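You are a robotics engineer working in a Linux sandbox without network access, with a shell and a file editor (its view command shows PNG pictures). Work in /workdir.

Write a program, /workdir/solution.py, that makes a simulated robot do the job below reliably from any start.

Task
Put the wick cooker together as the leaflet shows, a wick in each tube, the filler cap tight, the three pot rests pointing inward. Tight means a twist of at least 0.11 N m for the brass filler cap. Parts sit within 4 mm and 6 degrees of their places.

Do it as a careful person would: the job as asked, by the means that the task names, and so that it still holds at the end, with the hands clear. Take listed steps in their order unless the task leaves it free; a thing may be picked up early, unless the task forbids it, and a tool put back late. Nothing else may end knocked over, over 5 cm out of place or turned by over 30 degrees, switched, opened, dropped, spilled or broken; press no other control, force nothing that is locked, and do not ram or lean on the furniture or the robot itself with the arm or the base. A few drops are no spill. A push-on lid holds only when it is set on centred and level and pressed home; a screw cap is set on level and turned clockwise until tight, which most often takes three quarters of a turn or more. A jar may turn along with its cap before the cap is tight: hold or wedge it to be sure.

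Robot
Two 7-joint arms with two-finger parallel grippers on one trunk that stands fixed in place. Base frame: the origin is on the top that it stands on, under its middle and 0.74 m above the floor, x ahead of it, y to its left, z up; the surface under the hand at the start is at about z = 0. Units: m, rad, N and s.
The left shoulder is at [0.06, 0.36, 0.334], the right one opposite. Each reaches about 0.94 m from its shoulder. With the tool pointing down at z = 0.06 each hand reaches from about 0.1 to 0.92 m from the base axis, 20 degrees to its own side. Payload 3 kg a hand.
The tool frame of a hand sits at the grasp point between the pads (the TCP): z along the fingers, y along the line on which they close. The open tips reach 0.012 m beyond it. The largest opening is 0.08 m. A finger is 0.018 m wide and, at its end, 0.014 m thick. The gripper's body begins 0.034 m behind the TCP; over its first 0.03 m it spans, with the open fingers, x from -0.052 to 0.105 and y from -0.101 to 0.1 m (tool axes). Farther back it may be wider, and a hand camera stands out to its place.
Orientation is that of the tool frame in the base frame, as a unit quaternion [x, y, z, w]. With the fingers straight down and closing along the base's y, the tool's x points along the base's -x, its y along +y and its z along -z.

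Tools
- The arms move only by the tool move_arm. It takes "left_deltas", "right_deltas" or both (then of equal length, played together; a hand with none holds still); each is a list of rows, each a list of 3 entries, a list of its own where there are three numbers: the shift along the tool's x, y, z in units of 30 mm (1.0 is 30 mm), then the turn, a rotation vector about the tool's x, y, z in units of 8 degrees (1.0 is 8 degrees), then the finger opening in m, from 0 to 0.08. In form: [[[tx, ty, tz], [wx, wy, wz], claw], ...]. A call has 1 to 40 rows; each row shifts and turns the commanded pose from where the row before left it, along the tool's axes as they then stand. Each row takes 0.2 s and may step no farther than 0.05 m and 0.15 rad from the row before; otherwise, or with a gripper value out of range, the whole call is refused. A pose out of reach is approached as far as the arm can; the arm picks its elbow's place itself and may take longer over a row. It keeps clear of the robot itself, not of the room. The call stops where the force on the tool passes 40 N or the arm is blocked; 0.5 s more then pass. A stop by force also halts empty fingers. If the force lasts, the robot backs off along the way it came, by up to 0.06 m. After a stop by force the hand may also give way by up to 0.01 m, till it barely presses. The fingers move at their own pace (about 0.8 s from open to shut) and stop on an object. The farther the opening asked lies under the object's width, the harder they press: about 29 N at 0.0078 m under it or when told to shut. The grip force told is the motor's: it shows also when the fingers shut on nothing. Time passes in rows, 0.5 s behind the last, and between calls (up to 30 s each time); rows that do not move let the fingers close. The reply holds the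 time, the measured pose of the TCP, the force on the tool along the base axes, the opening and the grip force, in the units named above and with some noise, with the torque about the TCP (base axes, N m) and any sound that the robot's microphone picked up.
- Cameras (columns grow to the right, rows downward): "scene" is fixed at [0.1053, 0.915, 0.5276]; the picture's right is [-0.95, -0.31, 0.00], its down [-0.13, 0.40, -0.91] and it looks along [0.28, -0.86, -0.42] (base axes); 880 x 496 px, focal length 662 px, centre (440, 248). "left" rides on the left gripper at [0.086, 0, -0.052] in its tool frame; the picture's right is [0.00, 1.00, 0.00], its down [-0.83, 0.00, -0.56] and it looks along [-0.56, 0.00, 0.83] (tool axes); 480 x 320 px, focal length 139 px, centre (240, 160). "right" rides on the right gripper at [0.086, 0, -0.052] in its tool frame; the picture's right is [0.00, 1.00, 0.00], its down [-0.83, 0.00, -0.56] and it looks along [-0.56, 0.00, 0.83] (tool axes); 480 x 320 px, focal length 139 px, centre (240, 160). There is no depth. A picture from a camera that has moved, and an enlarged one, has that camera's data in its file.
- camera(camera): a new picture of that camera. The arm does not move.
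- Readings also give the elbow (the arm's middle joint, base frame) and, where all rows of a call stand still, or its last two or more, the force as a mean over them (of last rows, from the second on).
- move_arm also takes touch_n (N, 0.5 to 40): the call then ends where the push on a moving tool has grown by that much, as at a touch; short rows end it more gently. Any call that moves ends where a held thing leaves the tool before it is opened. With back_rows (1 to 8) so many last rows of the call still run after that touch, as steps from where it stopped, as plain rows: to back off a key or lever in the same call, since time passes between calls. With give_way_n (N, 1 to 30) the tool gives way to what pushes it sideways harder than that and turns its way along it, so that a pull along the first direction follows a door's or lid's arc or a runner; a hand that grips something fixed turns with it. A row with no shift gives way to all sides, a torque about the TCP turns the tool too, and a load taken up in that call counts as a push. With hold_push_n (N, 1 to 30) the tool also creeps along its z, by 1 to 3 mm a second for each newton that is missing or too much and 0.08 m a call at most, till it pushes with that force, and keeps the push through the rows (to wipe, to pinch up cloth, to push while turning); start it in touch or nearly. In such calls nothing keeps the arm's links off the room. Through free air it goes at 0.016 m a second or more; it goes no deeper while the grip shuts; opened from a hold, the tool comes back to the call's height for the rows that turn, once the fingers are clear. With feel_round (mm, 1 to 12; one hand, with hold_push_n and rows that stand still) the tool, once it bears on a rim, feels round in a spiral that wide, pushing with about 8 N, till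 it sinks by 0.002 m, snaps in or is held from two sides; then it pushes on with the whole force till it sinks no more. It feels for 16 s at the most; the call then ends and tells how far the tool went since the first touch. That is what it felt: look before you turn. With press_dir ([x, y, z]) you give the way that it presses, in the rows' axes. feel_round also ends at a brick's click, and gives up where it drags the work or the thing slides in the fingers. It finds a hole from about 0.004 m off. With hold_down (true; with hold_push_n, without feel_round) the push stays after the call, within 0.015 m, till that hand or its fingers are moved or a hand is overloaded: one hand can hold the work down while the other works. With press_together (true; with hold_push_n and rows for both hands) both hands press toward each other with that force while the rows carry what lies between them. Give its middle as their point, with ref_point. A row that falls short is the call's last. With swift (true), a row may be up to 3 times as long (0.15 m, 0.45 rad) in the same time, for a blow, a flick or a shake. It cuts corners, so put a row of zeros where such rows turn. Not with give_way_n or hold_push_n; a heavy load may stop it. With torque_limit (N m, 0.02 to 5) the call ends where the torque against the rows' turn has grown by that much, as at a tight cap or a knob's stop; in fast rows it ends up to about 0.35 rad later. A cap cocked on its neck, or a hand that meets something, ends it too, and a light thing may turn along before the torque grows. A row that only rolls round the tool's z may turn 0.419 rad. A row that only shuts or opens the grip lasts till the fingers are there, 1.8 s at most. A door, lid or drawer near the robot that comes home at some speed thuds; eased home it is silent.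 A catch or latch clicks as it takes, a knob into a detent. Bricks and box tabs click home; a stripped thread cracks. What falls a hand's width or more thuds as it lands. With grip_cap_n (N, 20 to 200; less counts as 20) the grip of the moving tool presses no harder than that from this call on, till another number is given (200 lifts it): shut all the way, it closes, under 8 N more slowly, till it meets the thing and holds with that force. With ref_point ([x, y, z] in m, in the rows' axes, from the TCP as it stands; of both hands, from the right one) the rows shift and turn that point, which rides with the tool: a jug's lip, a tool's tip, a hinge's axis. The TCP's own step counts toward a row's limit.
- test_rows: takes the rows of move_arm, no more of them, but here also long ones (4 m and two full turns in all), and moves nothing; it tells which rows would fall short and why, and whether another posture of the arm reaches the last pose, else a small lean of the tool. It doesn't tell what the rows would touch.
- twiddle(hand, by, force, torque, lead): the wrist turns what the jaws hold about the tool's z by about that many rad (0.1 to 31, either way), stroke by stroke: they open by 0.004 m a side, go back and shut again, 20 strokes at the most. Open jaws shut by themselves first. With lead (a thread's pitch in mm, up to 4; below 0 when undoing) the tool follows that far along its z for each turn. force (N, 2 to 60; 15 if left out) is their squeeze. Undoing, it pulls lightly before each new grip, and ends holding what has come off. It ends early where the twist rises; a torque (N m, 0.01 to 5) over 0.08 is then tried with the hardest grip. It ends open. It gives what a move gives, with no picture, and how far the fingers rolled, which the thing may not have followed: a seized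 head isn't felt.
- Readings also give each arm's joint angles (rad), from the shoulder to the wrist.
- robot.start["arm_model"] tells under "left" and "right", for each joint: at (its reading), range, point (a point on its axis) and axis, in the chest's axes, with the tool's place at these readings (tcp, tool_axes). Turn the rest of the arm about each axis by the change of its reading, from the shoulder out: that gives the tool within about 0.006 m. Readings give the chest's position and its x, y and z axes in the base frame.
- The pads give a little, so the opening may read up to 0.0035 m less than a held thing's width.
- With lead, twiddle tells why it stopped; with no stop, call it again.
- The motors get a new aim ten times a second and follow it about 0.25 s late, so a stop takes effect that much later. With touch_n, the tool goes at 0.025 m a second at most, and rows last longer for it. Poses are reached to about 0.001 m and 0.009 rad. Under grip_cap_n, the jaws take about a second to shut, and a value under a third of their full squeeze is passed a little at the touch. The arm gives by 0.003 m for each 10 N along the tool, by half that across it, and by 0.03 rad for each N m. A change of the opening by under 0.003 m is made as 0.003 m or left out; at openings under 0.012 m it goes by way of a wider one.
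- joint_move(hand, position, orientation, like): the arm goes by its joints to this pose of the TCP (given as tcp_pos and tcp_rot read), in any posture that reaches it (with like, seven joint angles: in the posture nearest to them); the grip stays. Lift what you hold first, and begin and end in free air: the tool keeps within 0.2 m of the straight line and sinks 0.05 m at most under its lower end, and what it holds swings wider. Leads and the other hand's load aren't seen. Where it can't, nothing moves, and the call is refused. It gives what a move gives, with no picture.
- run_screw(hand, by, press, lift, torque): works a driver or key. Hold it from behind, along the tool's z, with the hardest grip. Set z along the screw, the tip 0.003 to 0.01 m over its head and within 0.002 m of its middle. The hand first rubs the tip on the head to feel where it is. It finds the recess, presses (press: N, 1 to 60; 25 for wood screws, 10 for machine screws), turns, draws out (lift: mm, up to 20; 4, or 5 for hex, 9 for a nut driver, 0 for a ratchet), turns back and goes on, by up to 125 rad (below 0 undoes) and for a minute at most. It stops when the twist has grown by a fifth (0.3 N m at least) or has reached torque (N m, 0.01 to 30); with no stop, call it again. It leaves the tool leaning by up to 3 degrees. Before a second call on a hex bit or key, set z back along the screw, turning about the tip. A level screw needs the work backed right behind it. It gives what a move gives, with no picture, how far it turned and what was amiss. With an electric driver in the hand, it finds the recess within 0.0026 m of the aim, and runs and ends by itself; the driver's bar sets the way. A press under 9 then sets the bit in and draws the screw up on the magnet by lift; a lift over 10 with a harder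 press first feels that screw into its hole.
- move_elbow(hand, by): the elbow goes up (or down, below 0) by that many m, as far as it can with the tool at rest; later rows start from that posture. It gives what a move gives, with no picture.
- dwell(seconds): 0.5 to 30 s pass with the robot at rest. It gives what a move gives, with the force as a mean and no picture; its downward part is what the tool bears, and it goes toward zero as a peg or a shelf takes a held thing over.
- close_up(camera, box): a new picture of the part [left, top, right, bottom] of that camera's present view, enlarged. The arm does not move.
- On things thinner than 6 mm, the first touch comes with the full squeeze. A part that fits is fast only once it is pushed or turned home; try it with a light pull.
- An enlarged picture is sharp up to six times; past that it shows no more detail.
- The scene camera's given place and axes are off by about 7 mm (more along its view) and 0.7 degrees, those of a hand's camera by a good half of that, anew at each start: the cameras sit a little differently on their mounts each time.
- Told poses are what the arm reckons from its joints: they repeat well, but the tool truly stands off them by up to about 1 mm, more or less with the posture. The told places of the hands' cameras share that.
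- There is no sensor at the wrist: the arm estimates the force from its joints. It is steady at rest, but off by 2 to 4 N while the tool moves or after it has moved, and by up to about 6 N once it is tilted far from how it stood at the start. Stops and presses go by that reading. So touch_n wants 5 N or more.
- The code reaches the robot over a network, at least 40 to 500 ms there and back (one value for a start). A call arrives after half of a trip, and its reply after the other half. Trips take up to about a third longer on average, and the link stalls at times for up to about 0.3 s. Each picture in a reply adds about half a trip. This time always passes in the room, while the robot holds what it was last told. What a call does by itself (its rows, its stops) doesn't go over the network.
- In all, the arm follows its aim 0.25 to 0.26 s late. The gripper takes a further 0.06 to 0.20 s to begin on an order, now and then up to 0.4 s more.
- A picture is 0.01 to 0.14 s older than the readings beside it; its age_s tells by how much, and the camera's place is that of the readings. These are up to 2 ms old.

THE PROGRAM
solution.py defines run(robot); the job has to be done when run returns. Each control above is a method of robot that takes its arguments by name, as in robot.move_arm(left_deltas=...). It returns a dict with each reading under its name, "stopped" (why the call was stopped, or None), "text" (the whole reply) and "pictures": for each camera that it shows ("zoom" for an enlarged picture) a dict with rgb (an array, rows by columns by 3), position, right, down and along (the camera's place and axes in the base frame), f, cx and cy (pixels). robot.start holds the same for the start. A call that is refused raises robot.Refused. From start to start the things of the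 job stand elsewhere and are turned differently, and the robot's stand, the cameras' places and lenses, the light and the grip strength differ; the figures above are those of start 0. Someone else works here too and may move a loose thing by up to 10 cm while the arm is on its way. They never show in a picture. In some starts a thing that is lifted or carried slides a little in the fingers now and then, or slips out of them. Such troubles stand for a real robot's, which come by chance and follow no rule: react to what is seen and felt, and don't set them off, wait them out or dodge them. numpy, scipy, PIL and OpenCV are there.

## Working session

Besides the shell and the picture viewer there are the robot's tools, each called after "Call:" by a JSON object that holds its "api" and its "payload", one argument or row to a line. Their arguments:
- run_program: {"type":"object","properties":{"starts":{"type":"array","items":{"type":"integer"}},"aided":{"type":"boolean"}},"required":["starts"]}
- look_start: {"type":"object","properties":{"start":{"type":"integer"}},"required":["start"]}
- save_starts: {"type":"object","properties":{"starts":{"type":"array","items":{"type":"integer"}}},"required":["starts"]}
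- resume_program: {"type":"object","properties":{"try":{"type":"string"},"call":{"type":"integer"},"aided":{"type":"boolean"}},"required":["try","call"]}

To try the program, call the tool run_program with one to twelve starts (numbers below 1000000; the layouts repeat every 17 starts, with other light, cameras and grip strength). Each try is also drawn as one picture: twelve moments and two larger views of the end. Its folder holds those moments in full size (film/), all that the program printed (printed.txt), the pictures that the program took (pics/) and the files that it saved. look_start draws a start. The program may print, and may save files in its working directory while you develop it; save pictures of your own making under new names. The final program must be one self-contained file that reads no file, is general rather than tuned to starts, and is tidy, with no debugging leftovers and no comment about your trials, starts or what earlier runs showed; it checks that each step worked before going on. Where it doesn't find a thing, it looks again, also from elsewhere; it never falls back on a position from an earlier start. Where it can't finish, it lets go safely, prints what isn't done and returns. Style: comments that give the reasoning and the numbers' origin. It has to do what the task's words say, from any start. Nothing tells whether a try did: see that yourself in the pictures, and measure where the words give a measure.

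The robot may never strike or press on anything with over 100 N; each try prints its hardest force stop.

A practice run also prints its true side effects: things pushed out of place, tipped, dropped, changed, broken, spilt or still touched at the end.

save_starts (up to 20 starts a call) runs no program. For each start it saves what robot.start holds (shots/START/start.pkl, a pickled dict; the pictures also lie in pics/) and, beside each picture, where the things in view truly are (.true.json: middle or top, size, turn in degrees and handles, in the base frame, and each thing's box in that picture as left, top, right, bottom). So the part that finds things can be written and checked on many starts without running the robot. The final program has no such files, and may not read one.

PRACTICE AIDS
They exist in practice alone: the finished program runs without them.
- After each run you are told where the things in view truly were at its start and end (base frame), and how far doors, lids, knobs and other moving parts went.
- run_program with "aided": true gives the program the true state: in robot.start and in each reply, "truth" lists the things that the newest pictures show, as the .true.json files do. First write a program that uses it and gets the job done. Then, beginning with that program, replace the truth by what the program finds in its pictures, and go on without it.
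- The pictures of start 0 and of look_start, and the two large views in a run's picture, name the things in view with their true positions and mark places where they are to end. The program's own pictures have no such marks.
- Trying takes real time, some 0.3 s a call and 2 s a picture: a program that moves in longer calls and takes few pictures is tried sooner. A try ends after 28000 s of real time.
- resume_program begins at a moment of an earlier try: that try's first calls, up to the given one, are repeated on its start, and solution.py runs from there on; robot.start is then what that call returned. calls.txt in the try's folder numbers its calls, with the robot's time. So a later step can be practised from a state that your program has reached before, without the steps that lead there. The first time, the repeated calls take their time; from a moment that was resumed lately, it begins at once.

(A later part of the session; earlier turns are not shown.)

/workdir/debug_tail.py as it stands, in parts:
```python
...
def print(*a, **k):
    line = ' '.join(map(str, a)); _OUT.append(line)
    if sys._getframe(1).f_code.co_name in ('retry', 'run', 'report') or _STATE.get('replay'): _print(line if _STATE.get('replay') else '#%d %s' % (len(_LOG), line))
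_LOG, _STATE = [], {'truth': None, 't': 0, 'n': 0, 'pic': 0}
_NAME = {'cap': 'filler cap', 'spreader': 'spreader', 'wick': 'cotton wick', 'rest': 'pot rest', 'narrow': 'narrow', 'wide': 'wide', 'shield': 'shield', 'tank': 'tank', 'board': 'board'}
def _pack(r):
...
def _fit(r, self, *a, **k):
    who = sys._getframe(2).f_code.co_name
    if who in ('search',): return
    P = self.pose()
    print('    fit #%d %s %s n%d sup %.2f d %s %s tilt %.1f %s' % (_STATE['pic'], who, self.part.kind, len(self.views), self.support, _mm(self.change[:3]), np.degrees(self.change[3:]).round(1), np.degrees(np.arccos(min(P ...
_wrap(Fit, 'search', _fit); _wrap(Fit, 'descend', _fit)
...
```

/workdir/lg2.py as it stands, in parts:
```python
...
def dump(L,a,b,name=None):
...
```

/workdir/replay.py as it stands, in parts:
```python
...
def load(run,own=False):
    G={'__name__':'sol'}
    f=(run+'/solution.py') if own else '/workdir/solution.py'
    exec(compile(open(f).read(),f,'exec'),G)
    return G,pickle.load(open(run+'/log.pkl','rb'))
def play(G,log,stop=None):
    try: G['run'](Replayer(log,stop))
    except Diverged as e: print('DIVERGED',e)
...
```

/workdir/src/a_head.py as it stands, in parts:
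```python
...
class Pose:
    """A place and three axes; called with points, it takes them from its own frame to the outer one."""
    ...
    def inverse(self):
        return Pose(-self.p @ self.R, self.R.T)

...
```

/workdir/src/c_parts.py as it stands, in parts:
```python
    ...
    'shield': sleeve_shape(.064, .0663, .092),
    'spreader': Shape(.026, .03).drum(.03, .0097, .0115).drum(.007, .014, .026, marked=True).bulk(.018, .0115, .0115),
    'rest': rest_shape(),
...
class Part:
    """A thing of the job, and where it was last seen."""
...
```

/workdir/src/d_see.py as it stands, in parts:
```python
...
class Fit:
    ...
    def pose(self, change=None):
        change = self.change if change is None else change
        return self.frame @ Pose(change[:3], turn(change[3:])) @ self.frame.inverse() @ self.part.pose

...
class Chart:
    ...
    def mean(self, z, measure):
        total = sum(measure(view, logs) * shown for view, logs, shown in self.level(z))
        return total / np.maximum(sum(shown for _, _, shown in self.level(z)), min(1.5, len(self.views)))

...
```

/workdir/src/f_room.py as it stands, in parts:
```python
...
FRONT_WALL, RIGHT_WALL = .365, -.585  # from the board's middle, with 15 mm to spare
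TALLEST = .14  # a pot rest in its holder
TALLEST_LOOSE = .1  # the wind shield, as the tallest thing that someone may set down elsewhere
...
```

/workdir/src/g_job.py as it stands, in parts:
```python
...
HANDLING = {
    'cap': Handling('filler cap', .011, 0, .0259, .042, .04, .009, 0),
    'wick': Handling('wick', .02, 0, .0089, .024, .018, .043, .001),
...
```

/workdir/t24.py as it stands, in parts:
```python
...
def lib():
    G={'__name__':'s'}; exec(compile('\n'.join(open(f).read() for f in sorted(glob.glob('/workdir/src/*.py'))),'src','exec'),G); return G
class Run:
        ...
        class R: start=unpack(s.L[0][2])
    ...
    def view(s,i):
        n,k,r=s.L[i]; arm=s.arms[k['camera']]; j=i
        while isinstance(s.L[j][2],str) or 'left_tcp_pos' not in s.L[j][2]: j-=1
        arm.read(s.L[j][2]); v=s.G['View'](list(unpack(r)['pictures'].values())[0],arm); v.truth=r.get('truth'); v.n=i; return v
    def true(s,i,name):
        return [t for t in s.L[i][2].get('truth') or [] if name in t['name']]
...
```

View /workdir/v/m.png

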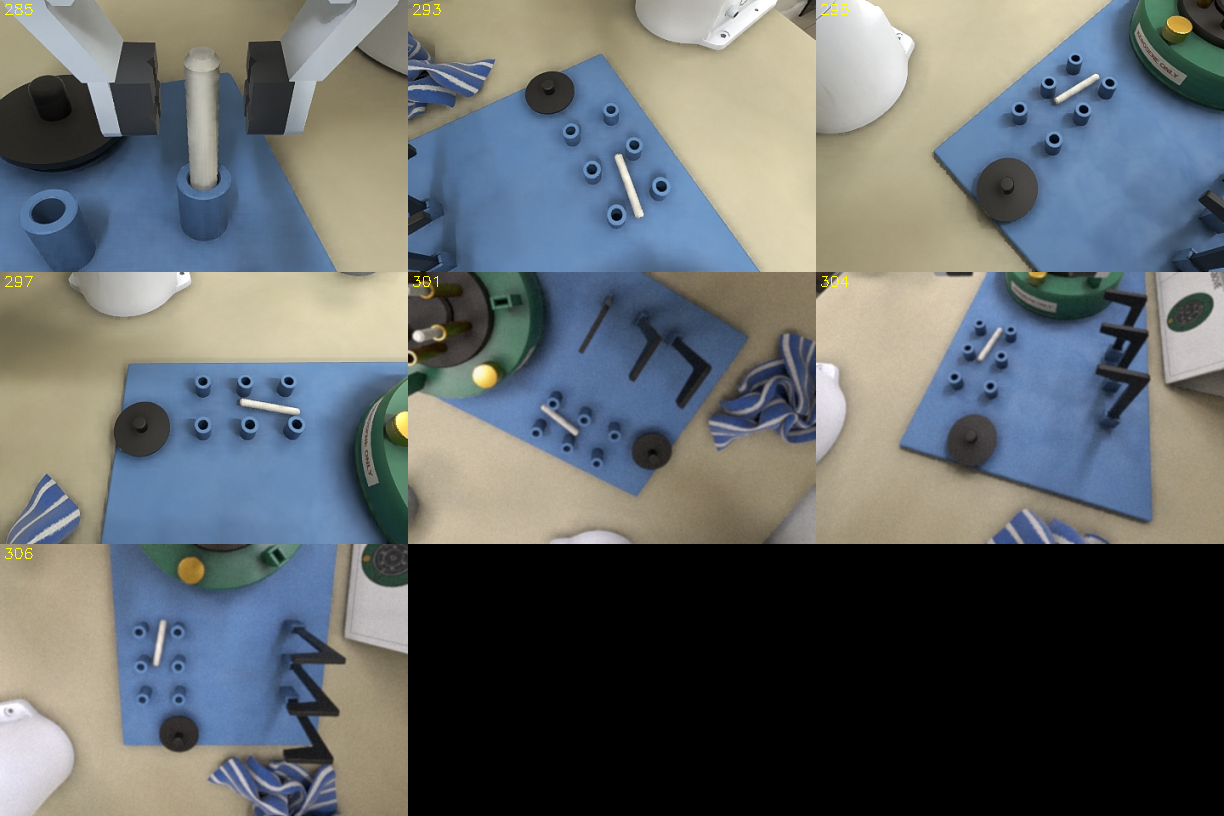

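```bash
cd /workdir && cat > t26.py <<'EOF'
"""python t26.py RUN:START : capture the locate calls of a run as plain data"""
from replay import *
import glob
name=sys.argv[1]; run=glob.glob('runs/'+name.replace(':','_start'))[0]
G,log=load(run,True); G['_print']=lambda l:None
init=G['View'].__init__
def i2(v,p,a): init(v,p,a); v.n=G['_STATE']['pic']
G['View'].__init__=i2
loc=G['locate']; out=[]; job=[None]
ji=G['Job'].__init__
def j2(j,r): job[0]=j; ji(j,r)
G['Job'].__init__=j2
def l2(part,views,others,*a):
    b=job[0].bench.board
    out.append(dict(kind=part.kind,pose=(part.pose.p,part.pose.R),views=[v.n for v in views],others=[(o.kind,o.pose.p,o.pose.R) for o in others if o is not part],who=sys._getframe(1).f_code.co_name,board=(b.p,b.R)))
    return loc(part,views,others,*a)
G['locate']=l2
play(G,log,int(sys.argv[2]) if len(sys.argv)>2 else None)
pickle.dump(out,open('v/loc_%s.pkl'%name.replace(':','_'),'wb')); print(name,len(out))
EOF
export OMP_NUM_THREADS=1 OPENBLAS_NUM_THREADS=1
(for r in "031:1 480" 031:4 032:3; do python t26.py $r; done > v/o1.txt 2>&1 & for r in "031:2 520" "032:5 300" 032:6; do python t26.py $r; done > v/o2.txt 2>&1; wait); cat v/o1.txt v/o2.txt
cat > t27.py <<'EOF'
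"""python t27.py kinds: rerun captured locate calls with the current library"""
from t24 import *
import time
G=lib(); Pose,Part=G['Pose'],G['Part']; kinds=sys.argv[1].split(','); only=sys.argv[2] if len(sys.argv)>2 else ''
NAME={'cap':'filler cap','spreader':'spreader','wick':'cotton wick','rest':'pot rest','narrow':'narrow','wide':'wide','shield':'shield'}
rows=[]; t0=time.time()
for f in sorted(glob.glob('v/loc_*%s*.pkl'%only)):
    name=f[6:-4].replace('_',':'); r=Run(G,name)
    for c in pickle.load(open(f,'rb')):
        if c['kind'] not in kinds: continue
        views=[r.view(i) for i in c['views']]; board=Pose(*c['board'])
        ground=lambda p: .008*np.all(np.abs(board.inverse()(p)[:2])<[.15,.36])
        fit=G['locate'](Part(c['kind'],Pose(*c['pose'])),views,[Part(k,Pose(p,R)) for k,p,R in c['others']],ground,*([.003] if c['who']=='confirm' else []))
        P=fit.pose(); mid=P([.017,0,.064] if c['kind']=='rest' else [0,0,G['SHAPES'][c['kind']].height/2])
        ts=[t for i in c['views'] for t in r.true(i,NAME[c['kind']])]
        t=min(ts,key=lambda t:np.linalg.norm(t['centre']-mid)) if ts else dict(centre=np.zeros(3),tilt=0)
        e=1000*(mid-t['centre']); tilt=np.degrees(np.arccos(min(P.R[2,2],1))); rows.append((c['kind'],np.linalg.norm(e),fit.support,abs(tilt-t['tilt'])))
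        if np.linalg.norm(e)>2.2 or abs(tilt-t['tilt'])>2.5 or fit.support<.65: print(name,c['views'],c['who'],c['kind'],'sup %.2f'%fit.support,'err',e.round(1),'tilt %.0f/%s'%(tilt,t['tilt']))
for k in kinds:
    a=np.array([r[1:] for r in rows if r[0]==k]); good=(a[:,0]<3)&(a[:,2]<3)
    print(k,len(a),'good',good.sum(),'err %.2f'%a[good,0].mean(),'sup good',np.percentile(a[good,1],[0,10,50]),'bad',np.sort(a[~good,1])[::-1][:8])
print('%.0fs'%(time.time()-t0))
EOF
python t27.py narrow,wide,shield
```

```text
DIVERGED stop
031:1 63
031:4 42
032:3 48
DIVERGED stop
031:2 62
DIVERGED stop
032:5 45
032:6 40
031:2 [56, 58, 61] scan wide sup 0.84 err [-1.4  1.6 -1.7] tilt 5/5
032:3 [55, 58, 61] scan narrow sup 0.52 err [-5.6  4.8 -4.6] tilt 0/10
032:3 [262] confirm narrow sup 0.67 err [-5.7  3.3 -5.2] tilt 2/10
032:3 [267, 270, 274] scan narrow sup 0.48 err [-5.8  3.5 -4.5] tilt 0/10
032:3 [276, 279, 282] scan narrow sup 0.47 err [-5.4  3.3 -4.6] tilt 0/10
032:3 [288] confirm narrow sup 0.58 err [-8.5  4.2 -4.6] tilt 0/10
032:3 [288, 292] confirm narrow sup 0.52 err [-1.4  0.8 -1.3] tilt 11/10
032:3 [300, 303, 307] scan narrow sup 0.50 err [-5.6  3.4 -4.6] tilt 0/10
032:3 [309, 312, 315] scan narrow sup 0.46 err [-5.5  3.4 -4.6] tilt 0/10
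narrow 29 good 22 err 1.00 sup good [0.52 0.77 0.9 ] bad [0.67 0.58 0.52 0.5  0.48 0.47 0.46]
wide 22 good 22 err 0.95 sup good [0.82 0.84 0.9 ] bad []
shield 12 good 12 err 0.92 sup good [0.71 0.73 0.81] bad []
45s
```

```bash
cd /workdir && ls && wc -l src/*.py
```

```text
ba1.py
build.py
corr0L.npy
corr0R.npy
data.py
debug_tail.py
dev.py
dryall.sh
fake.py
geo.py
lg.py
lg2.py
m1.py
m2.py
m3.py
m4.py
mont.py
old_arm.py
ov.py
pics
replay.py
runs
shots
solution.py
src
src_bak1
src_bak2
start0
t1.py
t10.py
t11.py
t12.py
t13.py
t14.py
t15.py
t16.py
t17.py
t18.py
t19.py
t2.py
t20.py
t21.py
t22.py
t23.py
t24.py
t25.py
t26.py
t27.py
t3.py
t4.py
t5.py
t6.py
t7.py
t8.py
t9.py
truth_all.txt
v
x10.py
x12.py
x14.py
x15.py
x20.py
x21.py
x22.py
x23.py
x30.py
x31.py
x32.py
xb.py
xhead.py
xlib.py
   81 src/a_head.py
  197 src/b_arm.py
  160 src/c_parts.py
  204 src/d_see.py
  148 src/e_find.py
  233 src/f_room.py
  485 src/g_job.py
 1508 total
```

```bash
cd /workdir && cat src/a_head.py src/b_arm.py
```

```text
"""Puts the wick cooker together."""
from collections import namedtuple
from contextlib import contextmanager, suppress
from itertools import product

import cv2
import numpy as np
from scipy.optimize import least_squares
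from scipy.spatial.transform import Rotation

UP = np.array([0., 0., 1.])
OPEN = .08


class Trouble(Exception):
    """A step went wrong in a way that a new look and another attempt may mend."""


class Stop(Trouble):
    """The robot ended a move early."""


class Refusal(Trouble):
    """The robot would not begin a move."""


# ----------------------------------------------------------------------------------------------
# Geometry
# ----------------------------------------------------------------------------------------------
def unit(v):
    return v / np.maximum(np.linalg.norm(v, axis=-1, keepdims=True), 1e-12)


def ramp(value, zero, one):
    return np.clip((value - zero) / (one - zero), 0, 1)


def wrap(angle):
    return (angle + np.pi) % (2 * np.pi) - np.pi


def turn(rotvec):
    return Rotation.from_rotvec(rotvec).as_matrix()


def rotvec_of(matrix):
    return Rotation.from_matrix(matrix).as_rotvec()


def swing(axis):
    """The rotation vector of the shortest turn from straight up to this axis."""
    side = np.cross(UP, axis)
    return unit(side) * np.arctan2(np.linalg.norm(side), axis[2])


def heading(angle):
    return np.stack([np.cos(angle), np.sin(angle), np.zeros_like(angle)], -1)


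def tool_rotation(yaw, lean=0.):
    """Fingers down with the camera looking towards `yaw`; a lean swings the fingers that way too."""
    return turn(UP * yaw) @ turn([0., -lean, 0.]) @ np.diag([-1., 1., -1.])


class Pose:
    """A place and three axes; called with points, it takes them from its own frame to the outer one."""

    def __init__(self, p=(0., 0., 0.), R=np.eye(3)):
        self.p, self.R = np.array(p, float), np.array(R, float)

    def __call__(self, points):
        return np.asarray(points) @ self.R.T + self.p

    def __matmul__(self, other):
        return Pose(self(other.p), self.R @ other.R)

    def inverse(self):
        return Pose(-self.p @ self.R, self.R.T)

    def shifted(self, by):
        return Pose(self.p + by, self.R)
# ----------------------------------------------------------------------------------------------
# Arms
# ----------------------------------------------------------------------------------------------
TOUCH = 6.  # N: just above what the force estimate errs by while the arm moves
# Balls that stand for an arm: 3 across the shoulder, 2 in the upper arm, 2 across the elbow, 3 in the
# forearm, 3 in the plate on its inner side, 1 in the wrist.
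ARM_RADII = np.repeat([.062, .065, .065, .065, .052, .062], [3, 2, 2, 3, 3, 1])


class Arm:
    """One arm: its kinematics, and moves to poses in the base frame.

    Rows count from the commanded pose, which the robot does not tell, so it is tracked here (`aim`).
    """

    def __init__(self, robot, side):
        self.robot, self.side = robot, side
        start = robot.start
        model = {key: np.array(value) for key, value in start['arm_model'][side].items()}
        chest = Pose(start['chest position'], np.array(start['chest axes']).T)
        self.model_joints, self.limits = model['at'], model['range']
        self.pivots, self.axes = chest(model['point']), unit(model['axis'] @ chest.R.T)
        self.model_tool = chest @ Pose(model['tcp'], Rotation.from_matrix(model['tool_axes'].T).as_matrix())
        self.read(start)
        self.aim = self.tool
        self.jaw = min(self.width, OPEN)
        self.load, self.hold = None, None  # the part in the fingers, and its pose in the tool frame
        self.source = None  # the tool's pose when it took that part
        self.mount = np.zeros(6)  # the camera's true shift and turn against its told place
        self.cast = np.zeros(3)
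        self.eye = self.tool.inverse() @ camera_pose(start['pictures'][side])
        self.lens = View(start['pictures'][side], self)

    def read(self, reply):
        self.tool = Pose(reply[self.side + '_tcp_pos'], Rotation.from_quat(reply[self.side + '_tcp_rot']).as_matrix())
        self.width = reply[self.side + '_grip_width']
        self.force = np.array(reply[self.side + '_contact_force'])
        self.torque = np.array(reply[self.side + '_ft_torque'])
        self.joints = np.array(reply[self.side + '_joint angles'])
        return reply

    def chain(self, joints):
        """For rows of joint angles: a point on each joint's axis, the axes, and the tool's place and axes."""
        R, shift = np.tile(np.eye(3), (len(joints), 1, 1)), np.zeros((len(joints), 3))
        pivots, axes = [], []
        for j in range(7):
            pivots.append(R @ self.pivots[j] + shift)
            axes.append(R @ self.axes[j])
            step = turn(axes[j] * (joints[:, j, None] - self.model_joints[j]))
            R, shift = step @ R, np.einsum('nij,nj->ni', step, shift - pivots[j]) + pivots[j]
        return np.stack(pivots, 1), np.stack(axes, 1), R @ self.model_tool.p + shift, R @ self.model_tool.R

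    def postures(self, poses):
        """Joint angles for these tool poses, and the room (rad) that they leave; below 0 is out of reach.

        A weak spring holds the third and fifth joints near 0, so that the elbow stands upright; only
        where the forearm would pass the trunk's mast, at the origin, is the elbow swung away from it.
        """
        goal_p, goal_R = np.array([pose.p for pose in poses]), np.array([pose.R for pose in poses])
        reach = goal_p - .2 * goal_R[:, :, 2] - self.pivots[0]
        joints = np.tile([0., 0., 0., 2.2, 0., 1.1, 0.], (len(poses), 1))
        joints[:, 0] = np.arctan2(reach[:, 1], reach[:, 0]) * self.axes[0, 2]
        way, mast = unit(reach * [1, 1, 0]), -self.pivots[0] * [1, 1, 0]
        aside = np.cross(way, mast)[:, 2]
        relaxed = np.zeros_like(joints)
        relaxed[:, 2] = np.sign(aside * self.axes[2, 2]) * ramp(np.abs(aside), .19, .09) * (way @ mast > 0)
        for step, stiffness in enumerate(np.geomspace(1e-2, 1e-6, 16)):
            pivots, axes, p, R = self.chain(joints)
            miss = np.c_[goal_p - p, .3 * rotvec_of(goal_R @ R.transpose(0, 2, 1))]
            if step == 0:
                joints[:, 6] += np.einsum('ni,ni->n', miss[:, 3:] / .3, axes[:, 6])
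                continue
            J = np.concatenate([np.cross(axes, p[:, None] - pivots), .3 * axes], 2)
            spring = stiffness * np.array([0, 0, 8, 0, 1, 0, 0])
            change = np.linalg.solve(J @ J.transpose(0, 2, 1) + np.diag(spring + stiffness / 4),
                                     J @ miss[:, :, None] + (spring * (relaxed - joints))[:, :, None])[:, :, 0]
            joints += change / np.maximum(1, np.abs(change).max(1, keepdims=True) / .5)
        middle = self.limits[6].mean()
        joints[:, 6] = middle + wrap(joints[:, 6] - middle)
        room = np.minimum(joints - self.limits[:, 0], self.limits[:, 1] - joints).min(1)
        # Keep off the stretched elbow and the twisted forearm, where small moves need large turns.
        room = np.minimum.reduce([room, joints[:, 3] - .7, 1.5 - np.abs(joints[:, 4]), 1.5 - np.abs(joints[:, 2])])
        return joints, np.where(np.linalg.norm(miss, axis=1) < .001, room, -1.)

    def poses(self, joints):
        return [Pose(p, R) for p, R in zip(*self.chain(joints)[2:])]

    def links(self, joints):
        """For rows of joint angles, the middles of balls (see ARM_RADII) that stand for the arm."""
        pivots, axes = self.chain(joints)[:2]
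        mirror = self.axes[0, 2]

        def along(joint, *distances):
            return pivots[:, joint, None] + np.array(distances)[:, None] * axes[:, joint, None]

        upper_arm = along(2, -.18 * mirror, -.06 * mirror)
        forearm = along(4, *mirror * np.array([-.36, -.27, -.18]))
        plate = along(4, *mirror * np.array([-.16, -.08, 0])) + .08 * mirror * axes[:, 5, None]
        return np.concatenate([along(1, -.07, 0, .07), upper_arm, along(3, -.055, .055), forearm, plate, along(4, 0)], 1)

    def call(self, control, **arguments):
        try:
            reply = getattr(self.robot, control)(**arguments)
        except self.robot.Refused as refusal:
            raise Refusal('the %s arm refused a move (%s)' % (self.side, refusal)) from None
        return self.read(reply) if self.side + '_tcp_pos' in reply else reply

    def arrive(self, reply, pose, gain):
        miss, twist = self.tool.p - pose.p, rotvec_of(pose.R.T @ self.tool.R)
        if reply['stopped'] or np.linalg.norm(miss) > .005 or np.linalg.norm(twist) > .04:
            self.aim = self.tool
            raise Stop('the %s arm stopped (%s)' % (self.side, reply['stopped'] or 'it fell short'))
        self.aim = Pose(pose.p + gain * miss, pose.R @ turn(gain * twist))

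    def swing_to(self, pose, joints):
        """Travel through free air by the joints, since long ways in rows let the elbow wander off.

        Joint moves keep a wider berth round the trunk than rows do; there, rows trace the same way.
        """
        try:
            reply = self.call('joint_move', hand=self.side, position=pose.p.tolist(), like=joints.tolist(),
                              orientation=Rotation.from_matrix(pose.R).as_quat().tolist())
        except Refusal:
            shares = (1 - np.cos(np.linspace(0, np.pi, 41)[1:-1, None])) / 2
            poses = self.poses(self.joints + shares * (joints - self.joints)) + [pose]
            if 'every row is in reach' not in self.call('test_rows', **self.rows(poses))['text']:
                raise
            reply = self.call('move_arm', **self.rows(poses))
        self.arrive(reply, pose, 0.)

    def rows(self, poses):
        steps = [before.inverse() @ after for before, after in zip([self.aim] + poses, poses)]
        return {self.side + '_deltas': [[(step.p / .03).tolist(), (rotvec_of(step.R) / np.radians(8)).tolist(),
                                         float(self.jaw)] for step in steps]}

    def go(self, pose, step=.02, **options):
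        """Move in a straight line, `step` metres a row."""
        first, spin = self.aim, rotvec_of(self.aim.R.T @ pose.R)
        length = np.linalg.norm(pose.p - first.p)

        def on_the_way(share):
            return Pose(first.p + share * (pose.p - first.p), first.R @ turn(share * spin))

        steps = np.ones(int(np.ceil(max(length / step, np.linalg.norm(spin) / .1, 1))))
        if len(steps) > 1:
            steps = np.r_[.4, steps, .4]  # a gentle start and end
        poses = [on_the_way(share) for share in np.cumsum(steps) / steps.sum()]
        try:
            for part in (poses[index:index + 40] for index in range(0, len(poses), 40)):
                # Joint friction leaves a random miss of up to 1 mm; only a lasting one is a drift of the aim.
                self.arrive(self.call('move_arm', **self.rows(part), **options), part[-1], .3 if length > .02 else 0.)
        except Stop:
            if 'touch_n' in options and length > 0:  # a touch leaves the aim on the line, level with the tool
                self.aim = on_the_way(np.dot(self.tool.p - first.p, pose.p - first.p) / length**2)
            raise

    def probe(self, pose):
        """Go slowly until something is touched; returns how much of the way was left."""
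        with suppress(Stop):
            self.go(pose, .005, touch_n=TOUCH)
        return np.linalg.norm(self.tool.p - pose.p)

    def feel_round(self):
        """Let the robot feel in a small spiral for the hole whose rim the load bears on."""
        self.call('move_arm', **self.rows([self.aim] * 2), hold_push_n=TOUCH, feel_round=3,
                  press_dir=(-UP @ self.aim.R).tolist())
        self.aim = self.tool

    def twiddle(self, angle, torque):
        """Turn a screw cap on by one stroke; returns how far the fingers rolled and whether the torque was reached."""
        reply = self.call('twiddle', hand=self.side, by=float(angle), force=15, torque=torque, lead=1.5)
        self.aim = self.tool
        if reply['stopped'] and 'twist' not in reply['stopped']:
            raise Stop('the %s arm stopped (%s)' % (self.side, reply['stopped']))
        return reply['fingers rolled'], bool(reply['stopped'])

    def set_jaw(self, opening):
        self.jaw = opening
        self.go(self.aim)
        return self.width

    def picture(self, points=None):
        """A view from where the hand is, enlarged as far as these points allow."""
        size, share = np.array(self.lens.logs.shape[1::-1]), 1.
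        if points is not None:
            at = self.lens.pixels(self.lens.tool(self.tool.inverse()(points)))
            at = np.clip(at, 0, size)
            share = max((np.ptp(at, axis=0) / size).max(), 1 / 6)  # past six times there is no more detail
        if share < .95:
            span = np.ceil(share * size).astype(int)
            corner = np.clip((at.min(0) + at.max(0) - span) / 2, 0, size - span).astype(int)
            picture = self.robot.close_up(camera=self.side, box=np.r_[corner, corner + span].tolist())['pictures']['zoom']
        else:
            picture = self.robot.camera(camera=self.side)['pictures'][self.side]
        view = View(picture, self)
        self.tool = view.tool
        return view
```

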